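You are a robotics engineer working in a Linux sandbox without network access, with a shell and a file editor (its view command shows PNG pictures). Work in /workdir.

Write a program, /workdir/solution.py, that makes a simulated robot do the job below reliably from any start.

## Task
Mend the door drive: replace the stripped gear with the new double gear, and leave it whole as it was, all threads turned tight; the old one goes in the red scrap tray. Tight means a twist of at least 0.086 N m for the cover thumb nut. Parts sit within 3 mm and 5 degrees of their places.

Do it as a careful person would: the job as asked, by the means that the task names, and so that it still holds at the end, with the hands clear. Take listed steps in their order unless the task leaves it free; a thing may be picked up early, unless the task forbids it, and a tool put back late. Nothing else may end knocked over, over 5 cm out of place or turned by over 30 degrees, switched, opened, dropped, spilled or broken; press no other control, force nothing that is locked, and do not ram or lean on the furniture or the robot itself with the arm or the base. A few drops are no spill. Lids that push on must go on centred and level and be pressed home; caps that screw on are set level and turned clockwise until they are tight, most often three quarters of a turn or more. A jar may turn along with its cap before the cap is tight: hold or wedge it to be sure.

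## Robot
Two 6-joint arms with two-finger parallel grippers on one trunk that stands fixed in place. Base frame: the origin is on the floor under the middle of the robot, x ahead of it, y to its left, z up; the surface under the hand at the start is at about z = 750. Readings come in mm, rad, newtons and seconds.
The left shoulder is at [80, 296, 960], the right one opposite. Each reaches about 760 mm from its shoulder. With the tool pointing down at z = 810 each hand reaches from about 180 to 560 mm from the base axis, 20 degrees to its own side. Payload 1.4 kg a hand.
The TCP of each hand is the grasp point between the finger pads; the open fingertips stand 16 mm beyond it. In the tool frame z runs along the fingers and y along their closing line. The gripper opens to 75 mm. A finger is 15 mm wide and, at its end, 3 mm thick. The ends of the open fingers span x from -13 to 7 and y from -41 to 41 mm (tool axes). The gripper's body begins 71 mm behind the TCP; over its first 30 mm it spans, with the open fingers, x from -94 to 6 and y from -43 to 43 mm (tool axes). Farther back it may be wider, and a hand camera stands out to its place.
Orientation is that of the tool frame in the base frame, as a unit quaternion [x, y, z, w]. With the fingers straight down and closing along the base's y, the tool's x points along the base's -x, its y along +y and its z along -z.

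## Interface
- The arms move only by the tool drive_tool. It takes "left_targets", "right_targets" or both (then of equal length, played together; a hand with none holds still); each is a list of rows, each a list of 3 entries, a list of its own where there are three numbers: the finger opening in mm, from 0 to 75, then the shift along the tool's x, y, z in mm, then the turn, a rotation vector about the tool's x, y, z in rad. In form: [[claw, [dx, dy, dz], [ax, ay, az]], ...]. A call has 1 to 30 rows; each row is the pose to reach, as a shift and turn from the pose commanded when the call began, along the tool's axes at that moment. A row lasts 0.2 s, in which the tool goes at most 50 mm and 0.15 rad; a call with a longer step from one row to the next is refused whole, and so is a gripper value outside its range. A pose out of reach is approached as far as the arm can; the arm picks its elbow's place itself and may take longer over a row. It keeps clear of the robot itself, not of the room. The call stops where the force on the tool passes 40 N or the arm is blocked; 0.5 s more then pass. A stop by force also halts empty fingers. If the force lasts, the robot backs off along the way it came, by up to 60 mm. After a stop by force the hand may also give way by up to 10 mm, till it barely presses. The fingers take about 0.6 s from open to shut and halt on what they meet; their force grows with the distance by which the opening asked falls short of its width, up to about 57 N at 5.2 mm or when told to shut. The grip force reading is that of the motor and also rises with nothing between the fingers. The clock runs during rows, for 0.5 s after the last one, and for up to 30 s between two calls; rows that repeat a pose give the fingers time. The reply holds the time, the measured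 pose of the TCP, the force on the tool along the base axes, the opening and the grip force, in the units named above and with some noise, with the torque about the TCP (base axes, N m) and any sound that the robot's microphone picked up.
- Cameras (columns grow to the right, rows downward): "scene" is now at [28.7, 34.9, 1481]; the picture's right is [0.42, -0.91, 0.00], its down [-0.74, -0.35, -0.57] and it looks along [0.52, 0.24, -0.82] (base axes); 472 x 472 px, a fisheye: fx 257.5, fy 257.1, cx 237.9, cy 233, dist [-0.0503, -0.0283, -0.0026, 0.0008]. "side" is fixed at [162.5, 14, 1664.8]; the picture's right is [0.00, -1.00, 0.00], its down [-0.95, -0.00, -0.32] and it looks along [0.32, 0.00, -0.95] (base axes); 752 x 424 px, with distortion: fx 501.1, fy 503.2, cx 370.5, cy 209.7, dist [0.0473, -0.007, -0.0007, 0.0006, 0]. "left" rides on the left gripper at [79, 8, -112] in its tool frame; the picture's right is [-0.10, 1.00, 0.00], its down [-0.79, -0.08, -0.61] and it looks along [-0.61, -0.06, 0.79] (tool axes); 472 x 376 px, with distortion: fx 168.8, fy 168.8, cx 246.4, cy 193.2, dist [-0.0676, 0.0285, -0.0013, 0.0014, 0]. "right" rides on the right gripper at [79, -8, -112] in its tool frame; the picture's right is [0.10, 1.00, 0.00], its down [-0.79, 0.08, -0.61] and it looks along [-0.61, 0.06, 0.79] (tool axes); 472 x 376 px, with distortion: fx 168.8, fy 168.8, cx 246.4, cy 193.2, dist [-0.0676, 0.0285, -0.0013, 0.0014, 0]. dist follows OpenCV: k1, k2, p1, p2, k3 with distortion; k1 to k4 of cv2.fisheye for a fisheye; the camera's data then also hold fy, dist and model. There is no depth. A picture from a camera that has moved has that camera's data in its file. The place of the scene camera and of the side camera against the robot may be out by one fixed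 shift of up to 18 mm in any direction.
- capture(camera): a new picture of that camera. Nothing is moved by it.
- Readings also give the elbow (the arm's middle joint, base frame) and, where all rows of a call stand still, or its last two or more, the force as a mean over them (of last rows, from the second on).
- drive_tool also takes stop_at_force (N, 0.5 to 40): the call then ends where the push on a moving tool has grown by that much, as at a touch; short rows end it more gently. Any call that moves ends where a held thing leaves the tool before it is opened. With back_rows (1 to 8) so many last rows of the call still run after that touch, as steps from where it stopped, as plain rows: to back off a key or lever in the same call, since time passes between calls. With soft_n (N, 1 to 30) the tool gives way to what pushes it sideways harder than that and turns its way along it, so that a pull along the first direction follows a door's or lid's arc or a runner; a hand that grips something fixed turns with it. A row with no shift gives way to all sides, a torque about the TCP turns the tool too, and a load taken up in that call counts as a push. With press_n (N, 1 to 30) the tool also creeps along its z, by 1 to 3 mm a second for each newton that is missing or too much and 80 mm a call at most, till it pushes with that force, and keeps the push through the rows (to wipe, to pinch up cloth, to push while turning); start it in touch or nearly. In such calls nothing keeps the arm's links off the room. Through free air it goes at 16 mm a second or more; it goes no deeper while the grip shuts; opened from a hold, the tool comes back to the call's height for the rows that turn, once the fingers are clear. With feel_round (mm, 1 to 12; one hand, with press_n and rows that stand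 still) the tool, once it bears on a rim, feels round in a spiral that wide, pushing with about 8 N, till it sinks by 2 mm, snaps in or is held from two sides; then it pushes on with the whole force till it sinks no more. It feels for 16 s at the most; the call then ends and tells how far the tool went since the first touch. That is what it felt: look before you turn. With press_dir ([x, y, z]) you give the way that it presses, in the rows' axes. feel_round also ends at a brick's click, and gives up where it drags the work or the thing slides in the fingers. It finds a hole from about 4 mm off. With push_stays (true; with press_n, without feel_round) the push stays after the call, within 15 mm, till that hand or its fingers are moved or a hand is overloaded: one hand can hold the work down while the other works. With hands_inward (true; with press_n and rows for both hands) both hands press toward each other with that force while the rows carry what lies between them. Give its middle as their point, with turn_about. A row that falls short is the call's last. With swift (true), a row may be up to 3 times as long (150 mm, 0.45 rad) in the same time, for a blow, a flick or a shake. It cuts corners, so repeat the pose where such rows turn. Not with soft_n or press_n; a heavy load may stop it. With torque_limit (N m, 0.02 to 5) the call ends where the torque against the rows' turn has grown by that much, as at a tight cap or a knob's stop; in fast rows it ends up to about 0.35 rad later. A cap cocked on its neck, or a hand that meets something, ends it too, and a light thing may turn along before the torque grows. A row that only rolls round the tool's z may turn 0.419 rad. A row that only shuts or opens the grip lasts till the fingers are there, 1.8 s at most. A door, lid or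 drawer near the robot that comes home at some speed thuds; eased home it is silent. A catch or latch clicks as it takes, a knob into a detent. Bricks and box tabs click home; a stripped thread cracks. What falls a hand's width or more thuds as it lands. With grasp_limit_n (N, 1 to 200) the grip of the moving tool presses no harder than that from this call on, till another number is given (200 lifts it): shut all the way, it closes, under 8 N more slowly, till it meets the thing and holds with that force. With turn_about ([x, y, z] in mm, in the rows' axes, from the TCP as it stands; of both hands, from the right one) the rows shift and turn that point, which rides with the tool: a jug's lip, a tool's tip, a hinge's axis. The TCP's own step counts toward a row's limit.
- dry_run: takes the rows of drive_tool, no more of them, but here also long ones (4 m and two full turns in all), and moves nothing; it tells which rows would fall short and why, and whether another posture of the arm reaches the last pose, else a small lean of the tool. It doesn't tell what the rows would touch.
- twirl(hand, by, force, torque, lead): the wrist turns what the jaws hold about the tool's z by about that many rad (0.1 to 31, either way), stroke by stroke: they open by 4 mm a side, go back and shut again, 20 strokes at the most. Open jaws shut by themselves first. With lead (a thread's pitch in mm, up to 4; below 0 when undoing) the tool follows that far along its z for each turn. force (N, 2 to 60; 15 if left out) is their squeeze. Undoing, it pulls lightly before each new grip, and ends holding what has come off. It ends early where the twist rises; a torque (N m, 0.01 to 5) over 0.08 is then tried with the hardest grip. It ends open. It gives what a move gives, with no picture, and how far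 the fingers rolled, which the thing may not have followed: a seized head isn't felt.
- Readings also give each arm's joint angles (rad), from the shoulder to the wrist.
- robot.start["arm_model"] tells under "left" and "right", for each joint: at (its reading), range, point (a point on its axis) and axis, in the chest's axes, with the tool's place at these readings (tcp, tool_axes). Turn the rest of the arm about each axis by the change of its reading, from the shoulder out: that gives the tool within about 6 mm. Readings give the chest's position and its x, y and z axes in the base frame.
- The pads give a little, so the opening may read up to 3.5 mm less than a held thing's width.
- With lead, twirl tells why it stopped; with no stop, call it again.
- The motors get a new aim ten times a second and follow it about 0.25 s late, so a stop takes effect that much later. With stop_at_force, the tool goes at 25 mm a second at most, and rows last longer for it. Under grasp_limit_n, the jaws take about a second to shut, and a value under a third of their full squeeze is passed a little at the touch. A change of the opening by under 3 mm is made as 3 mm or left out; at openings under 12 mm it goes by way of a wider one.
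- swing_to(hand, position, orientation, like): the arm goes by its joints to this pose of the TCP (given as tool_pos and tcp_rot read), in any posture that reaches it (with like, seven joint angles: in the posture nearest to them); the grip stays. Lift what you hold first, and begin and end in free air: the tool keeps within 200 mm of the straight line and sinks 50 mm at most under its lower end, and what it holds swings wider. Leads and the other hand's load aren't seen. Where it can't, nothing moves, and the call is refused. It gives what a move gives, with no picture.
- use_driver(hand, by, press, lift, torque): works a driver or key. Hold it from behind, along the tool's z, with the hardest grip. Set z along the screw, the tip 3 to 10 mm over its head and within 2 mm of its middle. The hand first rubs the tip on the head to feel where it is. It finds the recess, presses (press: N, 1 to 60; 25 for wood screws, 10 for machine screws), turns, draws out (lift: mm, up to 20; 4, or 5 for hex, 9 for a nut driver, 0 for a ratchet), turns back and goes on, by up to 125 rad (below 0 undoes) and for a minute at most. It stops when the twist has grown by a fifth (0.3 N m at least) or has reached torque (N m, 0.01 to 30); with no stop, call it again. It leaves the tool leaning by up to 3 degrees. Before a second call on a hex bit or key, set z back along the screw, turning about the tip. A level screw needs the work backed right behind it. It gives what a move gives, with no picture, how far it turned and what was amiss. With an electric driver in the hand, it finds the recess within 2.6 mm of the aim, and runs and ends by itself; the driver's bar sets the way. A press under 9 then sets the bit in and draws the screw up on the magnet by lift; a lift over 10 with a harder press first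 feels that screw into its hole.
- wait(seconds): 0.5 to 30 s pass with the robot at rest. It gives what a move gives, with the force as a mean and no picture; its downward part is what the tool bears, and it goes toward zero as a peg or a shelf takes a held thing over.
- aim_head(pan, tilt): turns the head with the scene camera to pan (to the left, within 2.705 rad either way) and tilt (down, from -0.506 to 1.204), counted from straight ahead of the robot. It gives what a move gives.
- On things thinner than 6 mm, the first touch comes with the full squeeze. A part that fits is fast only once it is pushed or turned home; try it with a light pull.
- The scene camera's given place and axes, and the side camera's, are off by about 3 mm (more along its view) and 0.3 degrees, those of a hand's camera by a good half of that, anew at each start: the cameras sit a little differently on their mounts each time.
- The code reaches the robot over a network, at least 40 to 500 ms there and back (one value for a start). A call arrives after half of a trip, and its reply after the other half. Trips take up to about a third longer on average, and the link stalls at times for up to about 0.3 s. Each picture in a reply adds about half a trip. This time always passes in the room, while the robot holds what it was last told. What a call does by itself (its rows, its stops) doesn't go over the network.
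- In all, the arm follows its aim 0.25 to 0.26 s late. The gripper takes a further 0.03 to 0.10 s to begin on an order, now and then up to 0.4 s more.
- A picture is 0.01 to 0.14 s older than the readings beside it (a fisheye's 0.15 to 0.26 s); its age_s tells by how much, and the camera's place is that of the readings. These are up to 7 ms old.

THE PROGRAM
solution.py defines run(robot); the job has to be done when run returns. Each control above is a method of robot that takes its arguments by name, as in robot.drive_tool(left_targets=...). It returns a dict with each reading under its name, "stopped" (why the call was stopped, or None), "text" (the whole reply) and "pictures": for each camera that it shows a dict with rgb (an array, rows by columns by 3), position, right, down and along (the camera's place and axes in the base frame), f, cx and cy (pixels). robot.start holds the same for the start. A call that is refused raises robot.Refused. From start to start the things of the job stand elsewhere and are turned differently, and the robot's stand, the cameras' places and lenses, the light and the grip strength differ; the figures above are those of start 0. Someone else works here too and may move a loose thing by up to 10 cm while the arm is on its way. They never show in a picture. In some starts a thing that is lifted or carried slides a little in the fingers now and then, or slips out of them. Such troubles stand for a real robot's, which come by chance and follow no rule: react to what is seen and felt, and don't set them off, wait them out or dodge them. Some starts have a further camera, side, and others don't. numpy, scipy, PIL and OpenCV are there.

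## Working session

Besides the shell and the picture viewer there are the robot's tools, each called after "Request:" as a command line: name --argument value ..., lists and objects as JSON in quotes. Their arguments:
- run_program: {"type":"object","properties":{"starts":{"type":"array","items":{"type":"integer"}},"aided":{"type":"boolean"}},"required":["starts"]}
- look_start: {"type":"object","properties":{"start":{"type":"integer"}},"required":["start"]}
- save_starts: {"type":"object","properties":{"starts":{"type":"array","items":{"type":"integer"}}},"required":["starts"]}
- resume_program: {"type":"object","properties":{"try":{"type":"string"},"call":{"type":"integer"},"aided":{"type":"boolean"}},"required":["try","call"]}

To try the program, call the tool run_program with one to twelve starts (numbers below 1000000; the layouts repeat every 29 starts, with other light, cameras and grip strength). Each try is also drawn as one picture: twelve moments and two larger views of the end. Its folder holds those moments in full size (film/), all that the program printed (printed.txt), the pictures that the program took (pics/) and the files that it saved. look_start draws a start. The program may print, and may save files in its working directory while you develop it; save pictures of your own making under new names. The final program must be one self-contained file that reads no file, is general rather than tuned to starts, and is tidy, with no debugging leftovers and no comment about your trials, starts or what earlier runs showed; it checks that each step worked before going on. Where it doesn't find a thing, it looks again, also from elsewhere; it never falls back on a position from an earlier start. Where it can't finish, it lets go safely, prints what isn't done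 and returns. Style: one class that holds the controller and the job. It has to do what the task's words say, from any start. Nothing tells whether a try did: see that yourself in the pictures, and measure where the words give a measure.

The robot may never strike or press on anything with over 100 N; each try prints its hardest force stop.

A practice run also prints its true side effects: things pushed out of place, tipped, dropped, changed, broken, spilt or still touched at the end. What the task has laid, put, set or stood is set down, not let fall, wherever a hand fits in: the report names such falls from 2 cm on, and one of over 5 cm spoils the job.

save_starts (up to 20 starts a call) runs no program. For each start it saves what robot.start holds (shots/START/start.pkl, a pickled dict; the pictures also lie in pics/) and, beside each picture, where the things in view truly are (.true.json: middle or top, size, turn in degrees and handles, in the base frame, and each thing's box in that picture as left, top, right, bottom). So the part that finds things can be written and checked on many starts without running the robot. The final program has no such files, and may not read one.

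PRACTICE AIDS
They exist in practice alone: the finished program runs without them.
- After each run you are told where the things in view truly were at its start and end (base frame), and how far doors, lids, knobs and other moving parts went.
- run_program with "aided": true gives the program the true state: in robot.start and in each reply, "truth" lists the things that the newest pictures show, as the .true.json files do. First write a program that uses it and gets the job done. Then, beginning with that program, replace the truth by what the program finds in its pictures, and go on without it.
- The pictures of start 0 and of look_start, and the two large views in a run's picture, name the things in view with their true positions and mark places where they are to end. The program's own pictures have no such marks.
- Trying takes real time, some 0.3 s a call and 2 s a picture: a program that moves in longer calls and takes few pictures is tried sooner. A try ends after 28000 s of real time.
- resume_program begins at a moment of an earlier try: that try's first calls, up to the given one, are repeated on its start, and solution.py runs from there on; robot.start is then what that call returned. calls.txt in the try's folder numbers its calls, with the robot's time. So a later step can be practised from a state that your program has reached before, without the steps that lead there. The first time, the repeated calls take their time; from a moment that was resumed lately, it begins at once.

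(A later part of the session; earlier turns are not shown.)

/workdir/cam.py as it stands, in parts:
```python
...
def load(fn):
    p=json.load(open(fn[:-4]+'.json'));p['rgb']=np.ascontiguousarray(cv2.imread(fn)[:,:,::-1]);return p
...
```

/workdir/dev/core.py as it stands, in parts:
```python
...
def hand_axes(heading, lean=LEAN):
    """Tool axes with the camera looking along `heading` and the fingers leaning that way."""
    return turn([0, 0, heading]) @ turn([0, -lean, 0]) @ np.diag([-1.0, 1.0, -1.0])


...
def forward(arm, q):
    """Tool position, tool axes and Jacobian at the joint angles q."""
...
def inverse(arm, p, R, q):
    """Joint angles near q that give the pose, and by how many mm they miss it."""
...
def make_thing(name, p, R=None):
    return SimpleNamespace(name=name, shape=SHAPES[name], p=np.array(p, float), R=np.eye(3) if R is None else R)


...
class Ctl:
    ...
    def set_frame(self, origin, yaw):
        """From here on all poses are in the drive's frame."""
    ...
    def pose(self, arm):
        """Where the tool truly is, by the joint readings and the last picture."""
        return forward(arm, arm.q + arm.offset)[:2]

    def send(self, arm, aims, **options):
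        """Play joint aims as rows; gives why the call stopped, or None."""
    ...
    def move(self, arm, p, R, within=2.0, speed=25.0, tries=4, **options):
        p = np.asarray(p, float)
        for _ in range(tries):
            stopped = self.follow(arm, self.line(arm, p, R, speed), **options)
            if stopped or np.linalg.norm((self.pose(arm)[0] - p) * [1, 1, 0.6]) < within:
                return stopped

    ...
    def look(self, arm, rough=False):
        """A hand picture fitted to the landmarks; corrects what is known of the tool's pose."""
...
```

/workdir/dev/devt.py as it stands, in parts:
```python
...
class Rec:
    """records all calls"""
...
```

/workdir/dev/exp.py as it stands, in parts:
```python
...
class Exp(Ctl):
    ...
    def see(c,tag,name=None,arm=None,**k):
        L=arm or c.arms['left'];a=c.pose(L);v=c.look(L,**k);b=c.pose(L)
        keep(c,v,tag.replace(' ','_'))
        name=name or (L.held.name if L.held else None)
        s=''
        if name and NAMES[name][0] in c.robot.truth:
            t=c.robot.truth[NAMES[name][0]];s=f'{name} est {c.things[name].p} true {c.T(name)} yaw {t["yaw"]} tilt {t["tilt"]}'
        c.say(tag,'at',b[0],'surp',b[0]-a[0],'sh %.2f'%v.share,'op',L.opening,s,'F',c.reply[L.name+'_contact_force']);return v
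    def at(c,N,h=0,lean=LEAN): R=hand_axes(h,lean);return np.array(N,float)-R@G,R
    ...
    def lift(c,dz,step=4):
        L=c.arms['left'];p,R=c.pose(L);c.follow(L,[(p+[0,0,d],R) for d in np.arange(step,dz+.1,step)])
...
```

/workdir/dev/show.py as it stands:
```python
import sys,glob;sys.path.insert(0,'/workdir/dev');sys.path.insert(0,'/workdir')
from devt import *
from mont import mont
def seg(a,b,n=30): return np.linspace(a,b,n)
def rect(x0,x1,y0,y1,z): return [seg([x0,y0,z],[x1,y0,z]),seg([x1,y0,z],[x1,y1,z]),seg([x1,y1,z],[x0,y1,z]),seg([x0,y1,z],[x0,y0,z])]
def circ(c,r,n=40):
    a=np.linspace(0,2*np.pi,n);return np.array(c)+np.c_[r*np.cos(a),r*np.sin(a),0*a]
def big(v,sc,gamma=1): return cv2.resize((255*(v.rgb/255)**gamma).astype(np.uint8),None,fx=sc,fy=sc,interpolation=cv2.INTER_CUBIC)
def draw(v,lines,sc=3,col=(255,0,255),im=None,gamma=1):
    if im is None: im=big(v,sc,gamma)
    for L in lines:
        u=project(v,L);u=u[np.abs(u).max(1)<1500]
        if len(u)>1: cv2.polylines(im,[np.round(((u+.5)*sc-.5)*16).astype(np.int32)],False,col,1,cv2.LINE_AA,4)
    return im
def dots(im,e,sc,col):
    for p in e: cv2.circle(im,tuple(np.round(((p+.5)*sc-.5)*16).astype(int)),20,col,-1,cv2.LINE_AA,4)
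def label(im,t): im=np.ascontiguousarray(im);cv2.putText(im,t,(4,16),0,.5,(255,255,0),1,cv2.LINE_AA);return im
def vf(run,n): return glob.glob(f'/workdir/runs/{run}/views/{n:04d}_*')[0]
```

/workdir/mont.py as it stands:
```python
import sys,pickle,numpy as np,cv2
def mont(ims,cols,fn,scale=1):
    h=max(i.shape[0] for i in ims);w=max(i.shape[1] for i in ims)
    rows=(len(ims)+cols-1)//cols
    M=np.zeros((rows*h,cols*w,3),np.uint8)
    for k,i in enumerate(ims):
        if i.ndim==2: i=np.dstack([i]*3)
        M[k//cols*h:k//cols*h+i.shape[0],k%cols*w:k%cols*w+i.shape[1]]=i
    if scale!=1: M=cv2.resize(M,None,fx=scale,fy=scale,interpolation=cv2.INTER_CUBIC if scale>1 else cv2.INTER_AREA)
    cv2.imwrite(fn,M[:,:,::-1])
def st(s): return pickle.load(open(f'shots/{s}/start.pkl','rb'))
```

```bash
cd /workdir; cat > solution.py <<'EOF'
import sys;sys.path.insert(0,'/workdir/dev')
from exp import *
def run(robot):
    robot=Rec(robot);c=Exp(robot);L=c.arms['left'];Rr=c.arms['right']
    print(time.time())
    c.move(Rr,[230,-360,960],hand_axes(0,0.1),within=90,speed=45,tries=1)
    t=robot.truth['door drive'];c.set_frame([t['centre'][0],t['centre'][1],758],np.radians(t['yaw']))
    c.things={n:make_thing(n,p) for n,p in (('board',[0,0,0]),('drive',[0,0,0]),('works',[0,0,0]),('tray',[205,62,0]),('cover',[0,0,33]),('nut',[0,0,67]))}
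    L.claw=0.
    c.move(L,*c.at([-35,0,115]),within=5,tries=1);c.see('high',rough=True)
    c.move(L,*c.at([-35,0,90]),within=5,tries=1);c.see('low')
    q=inverse(L,*c.at([-35,0,73.5]),L.q+L.offset)[0]-L.offset
    p,R,J=forward(L,q+L.offset);Ji=np.linalg.inv(J);down=-Ji[:,2];print('down',down*1e3,'q',q,J[:3].T)
    F=np.array([.005,.017,.012,.009,.006,.007]);e=np.eye(6);way=np.sign(down)*[0,1,1,1,0,0]
    rng=np.random.default_rng(0);out=[]
    def design(k,a):
        land=a+way*F+4*down
        if k=='A': up=a-way*F-6*down;return [(up+land)/2,up,(up+land)/2,land]
        if k=='B':
            land=land+e[0]*F[0];up=a-way*F-6*down-e[0]*.012;mid=(up+land)/2;mid[0]=land[0];m2=(up+land)/2;m2[0]=land[0]
            return [m2,up,up,mid,land]
        if k=='C':
            land=land+e[0]*F[0];up=a-way*F-14*down-e[0]*.015;m=lambda s:up+(land-up)*np.array([min(1,1.5*s),s,s,s,s,s])
            return [m(.4)+e[0]*.005,up,m(.45),m(.75),m(.9),land]
        if k=='D':
            land=a+e[1]*(F[1]+.009);up=a-e[1]*(F[1]+.016);return [(up+land)/2,up,(up+land)/2,up+.8*(land-up),land]
    for k in 'ABCD':
        for i in range(11):
            d=rng.uniform(-1.5,1.5,2);lat=d[0]*Ji[:,0]+d[1]*Ji[:,1]
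            rows=design(k,q+lat);c.send(L,rows);v=c.look(L);P,R=c.pose(L)
            out.append((k,d,P+R@[0,0,16]-p-R@[0,0,16],L.read[0].copy(),L.q-q,v.share,c.reply['left_contact_force']))
            print(k,d,out[-1][2],(L.q-q)*1e3,'%.2f'%v.share)
    pickle.dump((J,out),open('log.pkl','wb'));print(time.time())
    c.lift(30,10)
EOF
```

```text
(no output)
```

Request:
run_program --starts '[0,3,5,8]' --aided true

```text
start 0: the program ran to its end; ended at 87 s after 94 calls; force stops 0; side effects: none; picture: runs/011_start0/film.png
truly, at the start (base frame, mm): double gear middle [339.0, 255.0, 770.0], turned -95.0 degrees; drive cover middle [442.0, 74.0, 808.0], turned -45.0 degrees; cover thumb nut middle [442.0, 74.0, 831.0], turned -45.0 degrees; red scrap tray top [610.0, -48.0, 762.0], turned -45.0 degrees; drive board middle [421.0, 53.0, 754.0], turned -45.0 degrees; door drive middle [442.0, 74.0, 796.0], turned -45.0 degrees; drive leaflet middle [615.0, 219.0, 886.0], turned -45.0 degrees; polish tin lid middle [350.0, 499.0, 766.0], turned -45.0 degrees; polish tin middle [350.0, 499.0, 759.0], turned -45.0 degrees; tester switch middle [221.0, 510.0, 777.0], slid to 0.0 (shut 0.0, open 12.0); lamp tester middle [222.0, 534.0, 764.0], turned -45.0 degrees; battery lid middle [200.0, 545.0, 773.0], turned to -0.0 degrees (shut 0.0, open 115.0); scrap tray middle [610.0, -48.0, 767.0], turned -45.0 degrees
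truly, at the end (base frame, mm): double gear middle [339.0, 255.0, 770.0], turned -95.0 degrees; drive cover middle [442.0, 74.0, 808.0], turned -45.0 degrees; cover thumb nut middle [442.0, 74.0, 831.0], turned -45.0 degrees; red scrap tray top [610.0, -48.0, 762.0], turned -45.0 degrees; door drive middle [442.0, 74.0, 796.0], turned -45.0 degrees; drive board middle [421.0, 53.0, 754.0], turned -45.0 degrees; drive leaflet middle [615.0, 219.0, 886.0], turned -45.0 degrees; scrap tray middle [610.0, -48.0, 767.0], turned -45.0 degrees; craft mat middle [707.0, 283.0, 751.0], turned -45.0 degrees; polish tin lid middle [350.0, 499.0, 766.0], turned -45.0 degrees; polish tin middle [350.0, 499.0, 759.0], turned -45.0 degrees; number pad middle [422.0, 192.0, 438.0], turned -49.0 degrees
truly, parts that move: tester switch slides from 0 (shut) to 12 (open) mm: 0 at the start, 0 to 0 on the way, 0 at the end; battery lid turns from 0 (shut) to 115 (open) degrees: -0 at the start, -0 to -0 on the way, -0 at the end
[ 0.35 -0.35] [2.17 3.07 2.21] [ 1.45 -3.15 -7.33  0.09 -0.7  -0.23] 0.88
B [1.49 1.44] [3.92 4.7  2.23] [ -0.12   3.6  -17.58   1.85   1.4   -0.07] 0.86
B [0.56 0.45] [1.02 3.92 2.19] [-0.65 -2.72 -7.68  4.25  0.48 -0.71] 0.86
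B [ 0.57 -0.33] [0.17 3.11 2.28] [ 0.41 -6.28 -1.41  1.46  0.68  0.33] 0.86
B [-1.09  0.66] [-1.44  2.66  2.27] [ 0.03 -8.89  1.12  5.51  0.07 -0.12] 0.87
B [ 0.08 -0.57] [1.49 3.03 2.25] [ 0.98 -7.57 -0.02 -5.03 -0.49  0.49] 0.87
B [-0.04  1.17] [0.12 3.5  2.23] [-0.86 -2.97 -7.32  8.1  -0.1  -1.  ] 0.87
B [ 1.3  -0.43] [1.86 3.34 2.25] [  2.85  -1.6  -10.36   4.     3.23   0.71] 0.87
B [ 0.21 -0.53] [0.53 2.86 2.24] [ 2.16 -2.94 -6.5   5.48  2.55 -0.04] 0.87
B [ 0.28 -0.49] [1.03 3.17 2.21] [  2.2   -1.1  -10.37   7.51   2.56   0.  ] 0.87
C [-0.33  1.17] [0.54 3.85 2.15] [ 0.43 -2.04 -8.42  6.6   2.23 -1.75] 0.86
C [-0.82  0.37] [-1.06  3.55  2.17] [-0.26 -4.96 -3.23  8.2   1.71 -0.64] 0.88
C [-1.25  1.  ] [-0.45  3.77  2.19] [ -0.09 -13.14   9.5   -8.49   1.4   -0.05] 0.85
C [ 0.86 -0.78] [1.05 2.97 2.17] [ 2.76 -5.56 -2.99  0.6   3.21  0.63] 0.84
C [ 1.13 -1.32] [1.92 2.98 2.2 ] [ 3.3  -3.6  -4.9  -1.46  3.59  1.19] 0.86
C [-0.49 -1.05] [-0.56  2.33  2.15] [ 2.74 -8.28  2.27  2.01  2.66  0.53] 0.86
C [-0.15  0.89] [1.01 3.6  2.16] [ 1.72 -8.79  2.38 -5.27  5.69  1.34] 0.85
C [-0.81 -1.34] [0.7  3.19 2.14] [ 3.16 -7.92  0.91 -2.66  5.53  0.86] 0.86
C [-0.29 -0.9 ] [0.1  3.05 2.25] [  2.79 -10.03   3.94  -3.57   5.47   0.49] 0.84
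C [-1.23  0.24] [-0.55  2.84  2.21] [ 2.33 -8.69  2.12  0.9   4.83 -0.03] 0.87
C [-0.6   0.52] [0.25 3.15 2.2 ] [ 2.43 -9.14  3.35 -3.96  5.55  2.  ] 0.86
D [-0.9   1.33] [0.36 3.16 2.3 ] [-1.11 -7.28  0.25 -0.67  4.76  0.34] 0.85
D [-0.4  -1.18] [-0.14  2.95  2.29] [ 2.07 -4.   -6.92  9.2   4.23 -0.36] 0.89
D [0.39 1.28] [-0.08  2.97  2.32] [ 0.46 -4.29 -6.01  8.56  4.09 -0.08] 0.85
D [-0.18  1.36] [-0.1   2.98  2.31] [-1.08 -4.07 -6.37  8.82  4.08  0.98] 0.87
D [-0.   -0.22] [-0.21  2.9   2.33] [ 1.87 -6.41 -2.93  5.67  4.47 -0.51] 0.87
D [0.36 1.49] [-0.14  2.99  2.29] [-1.67 -3.83 -5.07  7.29  3.7  -2.18] 0.87
D [ 1.35 -0.12] [-0.03  2.88  2.37] [ 2.08 -2.42 -9.1  11.78  3.96 -0.38] 0.85
D [ 0.77 -0.01] [0.06 2.94 2.33] [ 2.6  -3.55 -6.38  8.18  4.33  0.16] 0.86
D [0.09 0.86] [0.17 2.97 2.31] [-2.65 -5.24 -4.85  6.32  2.09 -0.34] 0.86
D [-0.26  0.7 ] [0.08 3.02 2.24] [ 0.72 -5.25 -3.56  4.93  2.29 -1.45] 0.87
D [0.63 1.3 ] [0.14 3.13 2.2 ] [-0.26 -5.17 -3.7   4.92  2.26 -0.56] 0.87
1798457761.7363942

start 3: the program ran to its end; ended at 87 s after 94 calls; force stops 0; side effects: none; picture: runs/011_start3/film.png
truly, at the start (base frame, mm): double gear middle [433.0, 180.0, 770.0], turned -63.0 degrees; drive cover middle [465.0, 40.0, 808.0], turned -90.0 degrees; cover thumb nut middle [465.0, 40.0, 831.0], turned -90.0 degrees; red scrap tray top [497.0, -165.0, 762.0], turned -90.0 degrees; door drive middle [465.0, 40.0, 796.0], turned -90.0 degrees; drive board middle [435.0, 40.0, 754.0], turned -90.0 degrees; scrap tray middle [497.0, -165.0, 767.0], turned -90.0 degrees; drive leaflet middle [690.0, 20.0, 886.0], turned -90.0 degrees
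truly, at the end (base frame, mm): double gear middle [433.0, 180.0, 770.0], turned -63.0 degrees; drive cover middle [465.0, 40.0, 808.0], turned -90.0 degrees; cover thumb nut middle [465.0, 40.0, 831.0], turned -90.0 degrees; red scrap tray top [497.0, -165.0, 762.0], turned -90.0 degrees; door drive middle [465.0, 40.0, 796.0], turned -90.0 degrees; drive board middle [435.0, 40.0, 754.0], turned -90.0 degrees; drive leaflet middle [690.0, 20.0, 886.0], turned -90.0 degrees; scrap tray middle [497.0, -165.0, 767.0], turned -90.0 degrees; craft mat middle [800.0, 0.0, 751.0], turned -90.0 degrees; polish tin lid middle [700.0, 405.0, 766.0], turned -90.0 degrees; polish tin middle [700.0, 405.0, 759.0], turned -90.0 degrees
.07] 0.88
B [ 0.35 -0.35] [0.54 1.35 1.52] [ 1.46 -0.06 -0.36 -3.11  2.69  1.2 ] 0.85
B [1.49 1.44] [1.61 3.13 1.54] [  2.59  -0.62   0.14 -12.     4.9    1.59] 0.85
B [0.56 0.45] [1.07 2.95 1.51] [ 1.45  0.2  -0.31 -9.76  3.41  1.73] 0.86
B [ 0.57 -0.33] [0.47 1.15 1.62] [ 1.68 -0.91  0.71 -3.38  2.73  1.42] 0.85
B [-1.09  0.66] [0.41 3.08 1.52] [-1.47  0.16 -0.75 -8.59  0.95  0.44] 0.88
B [ 0.08 -0.57] [-0.28  1.5   1.66] [-0.95 -0.89  1.01 -3.04  0.33  0.41] 0.85
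B [-0.04  1.17] [1.   3.48 1.52] [-0.33  2.38 -3.8  -7.71  0.89 -1.27] 0.85
B [ 1.3  -0.43] [0.87 1.36 1.53] [ 0.37  2.16 -5.55  0.48  0.56  0.24] 0.85
B [ 0.21 -0.53] [ 0.17 -0.05  1.58] [ 1.91  0.58 -2.36  4.5   2.05  1.11] 0.85
B [ 0.28 -0.49] [0.91 1.28 1.51] [ 1.26 -3.72  3.79 -7.1  -0.1   1.6 ] 0.84
C [-0.33  1.17] [0.31 1.86 1.59] [-1.27 -2.47  3.64 -7.99 -0.55  0.55] 0.86
C [-0.82  0.37] [0.25 1.72 1.5 ] [-1.08 -2.8   4.22 -8.   -0.51 -0.75] 0.87
C [-1.25  1.  ] [-0.78  1.31  1.53] [-2.24  0.32 -1.67  0.92  0.52 -2.59] 0.87
C [ 0.86 -0.78] [-0.57  0.57  1.5 ] [ 1.38 -5.65  8.25 -6.53  4.62  0.99] 0.86
C [ 1.13 -1.32] [0.99 0.95 1.43] [  2.94  -7.14  10.89 -13.91   3.42   1.86] 0.86
C [-0.49 -1.05] [0.54 0.37 1.5 ] [ -0.29  -6.06  10.66 -10.04   1.98   1.17] 0.85
C [-0.15  0.89] [1.63 1.4  1.5 ] [ 2.46 -1.78  0.9  -6.8   1.8   1.29] 0.85
C [-0.81 -1.34] [-0.35 -0.84  1.47] [-0.27 -6.69 10.12 -3.82 -1.08 -0.5 ] 0.86
C [-0.29 -0.9 ] [0.08 0.61 1.46] [  0.75  -7.4   10.68 -10.64   1.75   0.94] 0.85
C [-1.23  0.24] [-0.04  0.23  1.47] [-0.76 -8.13 12.96 -9.5  -0.05 -0.66] 0.87
C [-0.6   0.52] [0.47 1.25 1.46] [ 0.82 -3.23  5.31 -7.48  1.91 -0.58] 0.86
D [-0.9   1.33] [0.2  0.61 1.52] [-3.84 -0.14 -1.01  2.46  1.16  1.27] 0.86
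D [-0.4  -1.18] [-0.33 -0.29  1.58] [-1.84 -6.44  9.66 -3.32 -1.35 -2.07] 0.84
D [0.39 1.28] [0.29 0.48 1.56] [-2.09  2.24 -5.7   6.68  1.62 -0.05] 0.89
D [-0.18  1.36] [0.38 0.73 1.54] [-1.86  3.77 -9.19  8.6   1.66  0.19] 0.88
D [-0.   -0.22] [0.49 0.89 1.51] [-1.05 -0.35 -0.49  0.18  0.72 -1.4 ] 0.86
D [0.36 1.49] [0.26 0.65 1.51] [ 0.16  3.92 -7.58  9.12  0.22 -0.74] 0.85
D [ 1.35 -0.12] [0.29 0.57 1.5 ] [ 0.39  2.26 -5.72  6.47  1.79 -0.41] 0.87
D [ 0.77 -0.01] [0.25 0.47 1.52] [-0.15  2.29 -6.18  6.74  1.95  1.9 ] 0.90
D [0.09 0.86] [0.36 0.49 1.56] [-1.42  2.59 -5.89  6.4   1.74  0.63] 0.86
D [-0.26  0.7 ] [0.48 0.85 1.52] [-3.36  3.7  -7.46  7.21  1.66  0.04] 0.87
D [0.63 1.3 ] [0.66 1.15 1.55] [ -1.33   5.35 -11.95   9.68   1.75   0.72] 0.86
1798457718.0708363

start 5: the program ran to its end; ended at 86 s after 94 calls; force stops 0; side effects: none; picture: runs/011_start5/film.png
truly, at the start (base frame, mm): double gear middle [347.0, 190.0, 770.0], turned -123.0 degrees; drive cover middle [477.0, 39.0, 808.0], turned -45.0 degrees; cover thumb nut middle [477.0, 39.0, 831.0], turned -45.0 degrees; red scrap tray top [645.0, -83.0, 762.0], turned -45.0 degrees; door drive middle [477.0, 39.0, 796.0], turned -45.0 degrees; drive board middle [456.0, 18.0, 754.0], turned -45.0 degrees; drive leaflet middle [650.0, 184.0, 886.0], turned -45.0 degrees; tester switch middle [256.0, 474.0, 777.0], slid to 0.0 (shut 0.0, open 12.0); polish tin lid middle [385.0, 463.0, 766.0], turned -45.0 degrees; polish tin middle [385.0, 463.0, 759.0], turned -45.0 degrees; lamp tester middle [257.0, 498.0, 764.0], turned -45.0 degrees; battery lid middle [236.0, 510.0, 773.0], turned to -0.0 degrees (shut 0.0, open 115.0)
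truly, at the end (base frame, mm): double gear middle [347.0, 190.0, 770.0], turned -123.0 degrees; drive cover middle [477.0, 39.0, 808.0], turned -45.0 degrees; cover thumb nut middle [477.0, 39.0, 831.0], turned -45.0 degrees; red scrap tray top [645.0, -83.0, 762.0], turned -45.0 degrees; door drive middle [477.0, 39.0, 796.0], turned -45.0 degrees; drive board middle [456.0, 18.0, 754.0], turned -45.0 degrees; drive leaflet middle [650.0, 184.0, 886.0], turned -45.0 degrees; scrap tray middle [645.0, -83.0, 767.0], turned -45.0 degrees; craft mat middle [742.0, 248.0, 751.0], turned -45.0 degrees; polish tin lid middle [385.0, 463.0, 766.0], turned -45.0 degrees; polish tin middle [385.0, 463.0, 759.0], turned -45.0 degrees; number pad middle [457.0, 156.0, 438.0], turned -49.0 degrees
truly, parts that move: tester switch slides from 0 (shut) to 12 (open) mm: 0 at the start, 0 to 0 on the way, 0 at the end; battery lid turns from 0 (shut) to 115 (open) degrees: -0 at the start, -0 to -0 on the way, -0 at the end
2.77 1.16 0.8 ] [ -0.19  -2.44   7.82 -19.14  -0.01  -3.55] 0.87
B [0.56 0.45] [0.69 0.65 0.8 ] [-0.86 -2.49  6.13 -9.55 -1.64 -4.26] 0.89
B [ 0.57 -0.33] [2.15 0.48 0.83] [  1.36  -1.64   4.97 -13.65  -2.31  -1.81] 0.88
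B [-1.09  0.66] [1.59 0.18 0.8 ] [  1.68  -1.86   4.36 -10.52  -0.65  -1.77] 0.88
B [ 0.08 -0.57] [1.5  0.2  0.74] [-0.76 -0.08  4.01 -9.78 -1.26 -1.6 ] 0.89
B [-0.04  1.17] [2.45 0.82 0.66] [ -2.5   -0.12   3.58 -13.62  -2.69  -1.15] 0.89
B [ 1.3  -0.43] [2.56 0.76 0.72] [ 0.18  1.87 -1.66 -8.5  -2.97 -2.98] 0.88
B [ 0.21 -0.53] [1.57 0.46 0.7 ] [  0.7   -2.87   6.55 -12.02  -2.84  -2.48] 0.88
B [ 0.28 -0.49] [2.08 0.38 0.82] [  1.21  -1.08   4.29 -11.56  -2.72  -1.98] 0.88
C [-0.33  1.17] [0.83 0.08 0.79] [  0.79  -5.77  11.14 -13.48  -0.66  -0.79] 0.91
C [-0.82  0.37] [ 0.4  -0.11  0.78] [  0.6   -5.74  11.41 -12.03  -3.24  -2.59] 0.88
C [-1.25  1.  ] [-0.18  0.14  0.78] [  0.87  -9.61  19.37 -17.36   1.1   -2.82] 0.88
C [ 0.86 -0.78] [ 0.18 -0.42  0.69] [ 2.42 -2.81  8.1  -7.49 -1.59 -1.11] 0.87
C [ 1.13 -1.32] [ 1.33 -1.45  0.75] [  5.48  -2.81   7.09 -10.19   1.84   1.65] 0.86
C [-0.49 -1.05] [-1.44 -2.3   0.7 ] [ 6.46 -7.8  15.31 -7.05  3.03  3.03] 0.88
C [-0.15  0.89] [ 0.88 -0.15  0.83] [  1.51  -2.97   8.23 -11.39  -0.51   2.47] 0.88
C [-0.81 -1.34] [ 0.02 -0.64  0.86] [  2.59  -7.04  15.27 -14.44  -0.25   3.51] 0.90
C [-0.29 -0.9 ] [ 2.78 -0.01  0.85] [  3.33  -2.91   7.84 -19.05   1.08   1.72] 0.91
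C [-1.23  0.24] [ 1.01 -0.88  0.75] [  3.35  -3.35   8.   -10.45   1.33  -0.42] 0.90
C [-0.6   0.52] [ 1.58 -1.07  0.72] [  4.3   -6.6   13.12 -16.64   0.37   0.78] 0.90
D [-0.9   1.33] [-0.21 -1.4   0.74] [-1.27  1.09  0.54  2.74 -0.94  0.14] 0.92
D [-0.4  -1.18] [-0.19 -1.45  0.73] [ 2.77  0.4   0.92  2.75 -0.34  1.5 ] 0.93
D [0.39 1.28] [ 0.24 -1.1   0.69] [ 0.4   5.79 -7.76  8.51  0.69 -1.07] 0.90
D [-0.18  1.36] [ 0.57 -1.07  0.77] [-1.38  2.47 -1.75  1.65 -0.93 -2.52] 0.90
D [-0.   -0.22] [-0.64 -1.35  0.76] [ 0.48  0.77  0.17  5.37 -1.44 -2.61] 0.88
D [0.36 1.49] [-0.01 -1.18  0.75] [-1.66 -0.24  1.31  1.32 -1.   -2.8 ] 0.86
D [ 1.35 -0.12] [ 0.19 -1.19  0.77] [ 3.57  2.46 -2.66  4.31 -0.69 -2.15] 0.90
D [ 0.77 -0.01] [ 0.34 -1.08  0.68] [-0.91  6.73 -9.89 11.51 -2.12 -3.98] 0.88
D [0.09 0.86] [-1.69 -1.76  0.8 ] [ 2.29 -5.54 11.2  -1.42 -0.65 -0.82] 0.89
D [-0.26  0.7 ] [-0.38 -1.33  0.8 ] [ 2.41 -1.41  3.35  0.35 -0.24 -0.69] 0.87
D [0.63 1.3 ] [ 0.27 -1.1   0.75] [-0.77  2.97 -3.15  4.66 -1.02 -1.23] 0.88
1798457706.795764

start 8: the program ran to its end; ended at 112 s after 94 calls; force stops 0; side effects: none; picture: runs/011_start8/film.png
truly, at the start (base frame, mm): double gear middle [271.0, 195.0, 770.0], turned 149.0 degrees; drive cover middle [371.0, 74.0, 808.0], turned -45.0 degrees; cover thumb nut middle [371.0, 74.0, 831.0], turned -45.0 degrees; red scrap tray top [539.0, -48.0, 762.0], turned -45.0 degrees; drive leaflet middle [544.0, 219.0, 886.0], turned -45.0 degrees; door drive middle [371.0, 74.0, 796.0], turned -45.0 degrees; drive board middle [350.0, 53.0, 754.0], turned -45.0 degrees; scrap tray middle [539.0, -48.0, 767.0], turned -45.0 degrees; polish tin lid middle [279.0, 499.0, 766.0], turned -45.0 degrees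; polish tin middle [279.0, 499.0, 759.0], turned -45.0 degrees; console screw bag middle [487.0, 469.0, 755.0]; craft mat middle [636.0, 283.0, 751.0], turned -45.0 degrees; lamp tester middle [151.0, 533.0, 764.0], turned -45.0 degrees; tweezer leg middle [478.0, 567.0, 756.0], turned to -0.0 degrees (shut 0.0, open 2.0); screwdriver middle [547.0, 489.0, 762.0], turned -6.0 degrees; tweezers middle [489.0, 577.0, 751.0], turned 42.0 degrees
truly, at the end (base frame, mm): double gear middle [272.0, 195.0, 770.0], turned 149.0 degrees; drive cover middle [371.0, 74.0, 808.0], turned -45.0 degrees; cover thumb nut middle [371.0, 74.0, 831.0], turned -45.0 degrees; red scrap tray top [539.0, -48.0, 762.0], turned -45.0 degrees; door drive middle [371.0, 74.0, 796.0], turned -45.0 degrees; drive board middle [350.0, 53.0, 754.0], turned -45.0 degrees; drive leaflet middle [544.0, 219.0, 886.0], turned -45.0 degrees; scrap tray middle [539.0, -48.0, 767.0], turned -45.0 degrees; craft mat middle [636.0, 283.0, 751.0], turned -45.0 degrees
truly, parts that move: tweezer leg turns from 0 (shut) to 2 (open) degrees: -0 at the start, -0 to -0 on the way, -0 at the end
-11.44   0.21  -0.51] 0.83
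B [1.49 1.44] [3.06 1.5  0.34] [-1.49  4.17 -6.   -5.99  1.4   0.37] 0.87
B [0.56 0.45] [1.98 0.65 0.32] [  0.73  -2.99   4.52 -13.84   0.59   0.12] 0.81
B [ 0.57 -0.33] [ 2.84 -0.05  0.29] [ 3.96  2.08 -2.56 -7.48  2.18  1.22] 0.82
B [-1.09  0.66] [ 0.93 -0.19  0.31] [  1.55  -4.8    7.66 -11.2   -0.34  -0.86] 0.83
B [ 0.08 -0.57] [1.78 0.29 0.34] [  0.86  -2.61   4.3  -12.53  -1.77   0.53] 0.86
B [-0.04  1.17] [1.53 1.31 0.32] [-1.48 -1.76  2.89 -9.36 -1.09 -3.8 ] 0.85
B [ 1.3  -0.43] [2.42 0.36 0.33] [ 3.05  1.47 -1.25 -8.15  1.96  0.34] 0.86
B [ 0.21 -0.53] [1.5  0.02 0.31] [  3.82  -3.98   6.35 -14.18   3.07   1.03] 0.84
B [ 0.28 -0.49] [2.25 0.19 0.35] [  3.77  -1.89   3.39 -13.45   3.28   2.81] 0.87
C [-0.33  1.17] [0.96 1.3  0.31] [-1.76 -2.74  3.83 -9.23 -0.81 -1.47] 0.86
C [-0.82  0.37] [0.26 0.9  0.23] [-0.98 -3.56  5.27 -7.82 -1.29 -2.52] 0.87
C [-1.25  1.  ] [0.31 0.91 0.3 ] [-1.14 -3.47  4.7  -7.33 -1.33 -2.68] 0.84
C [ 0.86 -0.78] [ 2.2  -1.14  0.21] [  6.96  -2.6    3.81 -11.67   1.46   4.36] 0.85
C [ 1.13 -1.32] [ 2.78 -0.83  0.18] [ 6.36  5.75 -8.09 -1.63  1.97  4.38] 0.84
C [-0.49 -1.05] [ 1.8  -0.82  0.32] [ 5.53  0.33  0.23 -6.64  2.1   2.77] 0.87
C [-0.15  0.89] [1.59 0.77 0.19] [ -0.47  -2.73   3.98 -11.58  -0.17  -1.02] 0.85
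C [-0.81 -1.34] [ 0.84 -0.69  0.27] [ 4.17 -3.51  5.24 -8.23 -0.16  1.7 ] 0.85
C [-0.29 -0.9 ] [ 1.41 -0.78  0.27] [  4.09  -3.77   5.33 -10.46  -1.64   1.85] 0.85
C [-1.23  0.24] [ 0.62 -0.29  0.34] [  2.74  -5.39   7.59 -10.59  -0.05   0.29] 0.87
C [-0.6   0.52] [1.14 0.56 0.33] [ 0.85 -3.    4.2  -9.43 -0.17  1.06] 0.87
D [-0.9   1.33] [-0.1   0.29  0.43] [-2.77 -2.53  2.61 -1.98  0.05  1.79] 0.84
D [-0.4  -1.18] [ 0.01 -0.14  0.37] [ 2.39 -2.21  3.07 -2.89  0.75  2.37] 0.84
D [0.39 1.28] [-0.03 -0.11  0.34] [-2.4   2.27 -1.77  1.59 -0.98  0.36] 0.87
D [-0.18  1.36] [ 0.63 -0.1   0.41] [-1.77  0.13 -0.23 -2.37 -1.97  0.41] 0.84
D [-0.   -0.22] [ 0.04 -0.26  0.42] [-0.54  0.5  -0.46 -0.03 -0.41 -0.45] 0.83
D [0.36 1.49] [ 1.25 -0.14  0.43] [-3.3   1.87 -2.28 -1.55 -0.41 -1.32] 0.86
D [ 1.35 -0.12] [ 1.31 -0.14  0.39] [ 0.78  3.76 -5.98  1.85 -2.23 -0.76] 0.84
D [ 0.77 -0.01] [ 0.81 -0.16  0.36] [ 0.28  4.12 -4.85  2.63 -0.68  0.36] 0.84
D [0.09 0.86] [ 0.91 -0.26  0.46] [-1.61  2.55 -3.38  0.74 -0.46  0.34] 0.83
D [-0.26  0.7 ] [ 0.31 -0.28  0.4 ] [ 0.48  0.72 -0.33 -0.42 -0.17  0.54] 0.84
D [0.63 1.3 ] [ 0.98 -0.22  0.5 ] [-2.23  2.43 -3.21  0.71 -0.61 -0.26] 0.87
1798457889.481926
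```

```bash
cd /workdir; for d in runs/011*; do echo $d; head -1 $d/printed.txt; tail -1 $d/printed.txt; done
```

```text
runs/011_start0
1798457114.7785392
1798457761.7363942
runs/011_start3
1798457113.33545
1798457718.0708363
runs/011_start5
1798457114.9452229
1798457706.795764
runs/011_start8
1798457115.09292
1798457889.481926
```

```bash
cd /workdir; cat > an9.py <<'EOF'
import sys;sys.path.insert(0,'dev')
from show import *
for s in (0,3,5,8):
    J,out=pickle.load(open(f'runs/011_start{s}/log.pkl','rb'))
    t=J[:2,0]/np.linalg.norm(J[:2,0]);B=np.array([t,[-t[1],t[0]]])
    print('start',s,open(f'runs/011_start{s}/printed.txt').read().split('down')[1].split('[[')[0])
    for k in 'ABCD':
        o=[x for x in out if x[0]==k][1:]
        d=np.array([B@x[1] for x in o]);P=np.array([B@x[2][:2] for x in o]);Rd=np.array([B@x[3][:2] for x in o])
        r=[]
        for a in (0,1):
            c=np.polyfit(d[:,a],P[:,a],1);r.append('gain %.2f bias %5.2f sd %.2f (unit gain %.2f)'%(c[0],c[1],np.std(P[:,a]-np.polyval(c,d[:,a]),ddof=2),np.std(P[:,a]-d[:,a],ddof=1)))
        print('  ',k,'tan',r[0],'| rad',r[1],'| true-read sd',np.std(P-Rd,0), 'Fz %.1f'%np.mean([x[6][2] for x in o]))
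EOF
python an9.py; grep -c . runs/011_start8/calls.txt; sed -n 1,14p runs/011_start8/calls.txt | tr '\n' ';';  sed -n 1,14p runs/011_start3/calls.txt | tr '\n' ';'
```

```text
start 0  [ 0.    1.45  1.92 -3.37  0.   -0.  ] q [ 0.51  0.61  1.57  0.77  1.5  -0.24] 
   A tan gain 0.01 bias  0.99 sd 0.62 (unit gain 1.18) | rad gain 0.11 bias  1.32 sd 0.81 (unit gain 1.21) | true-read sd [0.54 0.14] Fz 7.4
   B tan gain 0.40 bias -2.92 sd 0.27 (unit gain 0.52) | rad gain 1.76 bias  1.28 sd 0.83 (unit gain 0.96) | true-read sd [0.12 0.07] Fz 7.9
   C tan gain 0.38 bias -3.01 sd 0.30 (unit gain 0.69) | rad gain 1.01 bias  1.51 sd 0.61 (unit gain 0.58) | true-read sd [0.13 0.09] Fz 7.1
   D tan gain 0.04 bias -2.85 sd 0.05 (unit gain 0.83) | rad gain 0.08 bias  0.76 sd 0.13 (unit gain 0.56) | true-read sd [0.61 0.06] Fz 4.5
start 3  [-0.    1.    2.29 -3.29 -0.    0.  ] q [ 0.53  0.77  1.29  0.91  1.38 -0.97] 
   A tan gain 0.32 bias -1.12 sd 0.81 (unit gain 0.98) | rad gain 0.96 bias  1.07 sd 0.69 (unit gain 0.65) | true-read sd [0.35 0.18] Fz 6.5
   B tan gain 0.52 bias -0.47 sd 0.32 (unit gain 0.46) | rad gain 1.26 bias  1.68 sd 0.73 (unit gain 0.71) | true-read sd [0.18 0.11] Fz 6.2
   C tan gain 0.21 bias -0.12 sd 0.61 (unit gain 0.98) | rad gain 0.90 bias  1.12 sd 0.59 (unit gain 0.56) | true-read sd [0.37 0.14] Fz 5.9
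   D tan gain -0.02 bias -0.02 sd 0.07 (unit gain 0.63) | rad gain 0.36 bias  0.46 sd 0.37 (unit gain 0.64) | true-read sd [0.55 0.14] Fz 3.1
start 5  [-0.    1.11  2.16 -3.27  0.   -0.  ] q [ 0.55  0.74  1.33  0.83  1.51 -0.18] 
   A tan gain 0.07 bias  0.06 sd 0.57 (unit gain 1.11) | rad gain 0.53 bias  0.25 sd 1.28 (unit gain 1.30) | true-read sd [0.61 0.17] Fz 5.3
   B tan gain 0.13 bias -0.08 sd 0.23 (unit gain 0.69) | rad gain 0.55 bias  1.64 sd 0.76 (unit gain 0.79) | true-read sd [0.47 0.12] Fz 5.1
   C tan gain 0.34 bias  0.78 sd 0.62 (unit gain 0.89) | rad gain 0.34 bias  0.61 sd 1.24 (unit gain 1.26) | true-read sd [0.2  0.11] Fz 4.9
   D tan gain 0.05 bias  1.21 sd 0.07 (unit gain 0.83) | rad gain 0.43 bias -0.60 sd 0.68 (unit gain 0.72) | true-read sd [0.76 0.08] Fz 2.6
start 8  [-0.    1.82  1.89 -3.71 -0.    0.  ] q [ 0.63  0.36  1.94  0.6   1.53 -0.17] 
   A tan gain 0.11 bias  0.84 sd 0.09 (unit gain 0.95) | rad gain 1.14 bias  0.84 sd 0.63 (unit gain 0.62) | true-read sd [0.6  0.17] Fz 6.5
   B tan gain 0.51 bias -0.05 sd 0.38 (unit gain 0.52) | rad gain 0.83 bias  1.80 sd 0.35 (unit gain 0.35) | true-read sd [0.17 0.15] Fz 6.8
   C tan gain 0.85 bias  0.22 sd 0.38 (unit gain 0.39) | rad gain 0.91 bias  1.62 sd 0.32 (unit gain 0.31) | true-read sd [0.16 0.12] Fz 6.7
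   D tan gain -0.02 bias  0.28 sd 0.11 (unit gain 0.90) | rad gain 0.64 bias  0.34 sd 0.37 (unit gain 0.41) | true-read sd [0.61 0.11] Fz 4.0
94
1 3.4 s drive_tool;2 6.8 s drive_tool;3 7.1 s capture;4 8.8 s drive_tool;5 9.1 s capture;6 11.0 s drive_tool;7 11.4 s capture;8 13.2 s drive_tool;9 13.5 s capture;10 15.3 s drive_tool;11 15.6 s capture;12 17.4 s drive_tool;13 17.7 s capture;14 19.5 s drive_tool;1 2.6 s drive_tool;2 8.0 s drive_tool;3 8.1 s capture;4 9.4 s drive_tool;5 9.5 s capture;6 11.0 s drive_tool;7 11.0 s capture;8 12.5 s drive_tool;9 12.6 s capture;10 14.0 s drive_tool;11 14.1 s capture;12 15.7 s drive_tool;13 15.7 s capture;14 17.2 s drive_tool;
```

```bash
cd /workdir; ls runs/010_start3/pics | head -6; cat $(ls runs/010_start3/pics/*left.json | head -1); cat > an10.py <<'EOF'
import sys,json;sys.path.insert(0,'dev')
from show import *
d=pickle.load(open('runs/010_start3/state_bare.pkl','rb'));L=d['arms']['left']
vs=sorted(glob.glob('runs/010_start3/views/*'));js=sorted(glob.glob('runs/010_start3/pics/*left.json'));print(len(vs),len(js))
js=js[-len(vs):];Q=[];O=[];q=L.q;tags=[]
for f,j in zip(vs,js):
    v=pickle.load(open(f,'rb'));J=json.load(open(j))
    p=(np.array(J['position'])-d['origin'])@d['frame'];R=d['frame'].T@Rotation.from_matrix(np.array([J['right'],J['down'],J['along']]).T).as_matrix()
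    T=R@L.eye_axes.T;q=inverse(L,p-T@L.eye,T,q)[0]
    T=v['R']@L.eye_axes.T;t=inverse(L,v['p']-T@L.eye,T,q)[0]
    Q.append(q);O.append(t-q);tags.append(f.split('/')[-1][:-4])
Q=np.array(Q)*1e3;O=np.array(O)*1e3
np.set_printoptions(formatter={'float':lambda x:'%6.0f'%x})
for k in range(1,len(Q)):
    if 6<k<56: print('%-24s'%tags[k],Q[k]-Q[k-1],O[k])
EOF
python an10.py
```

```text
233_left.json
233_left.png
237_left.json
237_left.png
239_left.json
239_left.png
{"position": [355.3, 31.9, 936.9], "right": [0.0132, 0.9994, -0.0313], "down": [0.5937, 0.0174, 0.8045], "along": [0.8046, -0.0293, -0.5931], "f": 168.8, "cx": 246.4, "cy": 193.2, "fy": 168.8, "dist": [-0.0676, 0.0285, -0.0013, 0.0014, 0], "model": "radial", "age_s": 0.034}66 66
0019_grip_cover          [     1      1     -2     -1     -7      0] [   -22     66   -110    125     -0    -79]
0023_over                [   170   -279    583   -326     22    173] [   -37    102   -165    190    -34    -93]
0025_down                [    11    -15     73   -105     30     11] [   -26     97   -158    179    -31    -81]
0028_left                [    -2   -138   -169    301     -1     -3] [   -27     38    -47     83      2    -84]
0030_open                [  -175    421   -668    331    -41   -178] [   -16     82   -139    135      1    -77]
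0032_above_output_gear   [   -14    -33    124    -92     -7     -8] [   -17     68   -110    119     -0    -79]
0034_near_output_gear    [     5     33      8    -37      2      4] [   -21     63   -107    119      2    -78]
0036_at_output_gear      [     1     20     25    -39      5     -1] [   -21     60   -102    117      3    -78]
0038_grip_output_gear    [     1     -3      4      1     -2      1] [   -21     60   -102    117      2    -77]
0040_up                  [    -1    -33   -122    156     -0     -3] [   -20     72   -115    119      2    -77]
0042_ins                 [    -0    -10    -12     22      0      0] [   -20     71   -113    117      2    -77]
0044_ins_11              [     1      4     37    -41      2     -0] [   -21     65   -109    117      3    -77]
0046_ins_6               [    -0      4    -14     -4     -3      1] [   -20     66   -110    117      4    -77]
0048_ins_2               [    -6      4     20    -10     -1     -4] [   -14     64   -108    116      5    -76]
0050_ins_-3              [    -0     -0     21    -21      0     -0] [   -14     63   -106    115      6    -75]
0052_ins_-7              [     0      3      6    -10     -0      1] [   -15     63   -106    116      6    -76]
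0054_deep                [    -1     13     59    -78     -2     -1] [   -15     57    -97    113      5    -76]
0056_seat                [     5     14      5    -13      3      0] [   -20     57    -98    113      3    -77]
0058_out                 [    -1    -28    -99    136      1     -3] [   -19     66   -107    114      2    -76]
0060_ins                 [    -4     -6    -57     47     -0     -1] [   -15     69   -112    116      2    -76]
0062_ins_11              [    -1      5     26    -21      2     -1] [   -15     69   -117    121      2    -76]
0064_ins_6               [    -3      5     16    -18     -5     -8] [   -14     68   -115    120      5    -76]
0066_ins_2               [     1      2      8    -12     -1      6] [   -16     67   -109    117      4    -77]
0068_ins_-3              [     0    -10     27    -26      2      2] [   -16     64   -106    116      4    -77]
0070_ins_-7              [     3      1      2     -3      2      1] [   -18     61   -104    116      3    -77]
0072_felt                [    -8     -7     18    -19     -8      2] [   -14     55    -98    114      2    -76]
0074_out                 [     0     -2      1      0      1      0] [   -15     58   -102    115      2    -75]
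0077_over                [  -262     95    143   -163     -3   -267] [    -7     55   -106    120      2    -68]
0079_down                [    -2    -11     22    -20     -3     -7] [    -6     54   -105    119      4    -66]
0082_left                [    -8    -59   -181    237     -6     -8] [    -7     55    -92    101      8    -65]
0084_one                 [   217    -44     92    -57     17    221] [   -19     57    -92    107      5    -75]
0086_above_old_gear      [    16      2     64    -89    -23     18] [   -21     53    -84    105      7    -77]
0088_near_old_gear       [     6     -0     -9     -2     14      9] [   -21     53    -85    105      3    -79]
0090_at_old_gear         [     1     25     22    -42      3     -1] [   -21     48    -88    110      3    -78]
0092_grip_old_gear       [     2     -1     -0      2      1      2] [   -21     47    -86    108      4    -77]
0094_up                  [    -1    -34    -60     96     -0     -8] [   -20     57    -90    106      4    -76]
0096_ins                 [     1    -17    -21     38      0      1] [   -21     59    -91    106      3    -77]
0098_ins_11              [    -2     19     31    -48     -0     -0] [   -19     53    -91    109      5    -77]
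0100_ins_6               [     1     -6    -10     18     -7     -1] [   -20     58    -91    106      6    -76]
0102_ins_2               [     1     -3     23    -33     10     -2] [   -20     54    -85    104      3    -75]
0104_ins_-3              [     1     22    -21     14     -3      1] [   -21     54    -90    107      5    -76]
0106_ins_-7              [    -5     -3     33    -38     -1     -2] [   -16     53    -84    103      6    -76]
0108_deep                [    -1     21     15    -30     -3     -0] [   -15     51    -86    107      7    -77]
0110_seat                [    -1     -5      8    -10     -1     -6] [   -15     52    -85    106      5    -77]
0112_out                 [     0    -35    -58     83     -2      0] [   -15     57    -91    108      5    -77]
0114_ins                 [     5    -15    -26     45      2      2] [   -20     59    -91    105      4    -77]
0116_ins_11              [     4      7     29    -35      3      1] [   -21     55    -90    107      4    -77]
0118_ins_6               [     0     23    -39     24     -0      0] [   -21     59    -97    111      4    -78]
0120_ins_2               [     2    -14     46    -45      3      4] [   -21     59    -94    109      3    -78]
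```

```bash
cd /workdir; cat > feas2.py <<'EOF'
import sys,json;sys.path.insert(0,'dev')
from show import *
from mont import st
from types import SimpleNamespace as NS
seen=set()
for s in range(32):
    t={x['name']:x for x in json.load(open(f'shots/{s}/pics/000_scene.true.json'))['things']}
    if 'drive cover' not in t: print(s,'no cover');continue
    d=t['drive cover'];key=(tuple(d['centre']),d['yaw'])
    if key in seen: continue
    seen.add(key);c=Ctl(NS(start=st(s)));c.set_frame([*d['centre'][:2],758],np.radians(d['yaw']));L=c.arms['left']
    rad=np.arctan2(-L.points[0][1],-L.points[0][0]);o=''
    for lean in(10,12,15,18):
        ok=[]
        for h in np.arange(-2,2.01,.05):
            R=hand_axes(rad+h,np.radians(lean));q,m=inverse(L,[0,0,84]-R@[-2,0,10],R,[.5,.7,1.2,1,1.5,h])
            if m<.1 and q[2]>.55 and q[3]<1.46 and abs(q[5])<1.95: ok.append(h)
        o+=f' | {lean}: {min(ok):.2f}..{max(ok):.2f} n{len(ok)}' if ok else ' | none'
    print(s,key,'rad %.2f'%rad,'dist %.0f'%np.hypot(*L.points[0][:2]),o)
EOF
python feas2.py
```

```text
0 ((442.0, 74.0, 808.0), -45.0) rad 0.25 dist 444  | 10: -1.95..1.95 n79 | 12: -1.95..1.95 n79 | 15: -1.90..1.90 n77 | 18: -1.90..1.90 n77
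1 ((371.0, 74.0, 808.0), -45.0) rad 0.16 dist 384  | 10: -1.95..1.95 n79 | 12: -1.95..1.95 n79 | 15: -1.90..1.90 n77 | 18: -1.85..1.85 n75
3 ((465.0, 40.0, 808.0), -90.0) rad 1.00 dist 481  | 10: -1.95..1.95 n79 | 12: -1.95..1.95 n79 | 15: -1.90..1.90 n77 | 18: -1.90..1.90 n77
4 ((442.0, 4.0, 808.0), -45.0) rad 0.13 dist 483  | 10: -1.95..1.95 n79 | 12: -1.95..1.95 n79 | 15: -1.90..1.90 n77 | 18: -1.90..1.90 n77
5 ((477.0, 39.0, 808.0), -45.0) rad 0.23 dist 492  | 10: -1.95..1.95 n79 | 12: -1.95..1.95 n79 | 15: -1.90..1.90 n77 | 18: -1.80..1.80 n73
6 ((477.0, 110.0, 808.0), -45.0) rad 0.36 dist 458  | 10: -1.95..1.95 n79 | 12: -1.95..1.95 n79 | 15: -1.90..1.90 n77 | 18: -1.90..1.90 n77
10 ((407.0, 39.0, 808.0), -45.0) rad 0.14 dist 434  | 10: -1.95..1.95 n79 | 12: -1.95..1.95 n79 | 15: -1.90..1.90 n77 | 18: -1.90..1.90 n77
16 ((515.0, 90.0, 808.0), -90.0) rad 1.14 dist 501  | 10: -1.95..1.95 n79 | 12: -1.90..1.90 n77 | 15: -1.75..1.75 n71 | 18: -1.70..1.70 n69
19 ((415.0, -10.0, 808.0), -90.0) rad 0.85 dist 471  | 10: -1.95..1.95 n79 | 12: -1.95..1.95 n79 | 15: -1.90..1.90 n77 | 18: -1.90..1.90 n77
```

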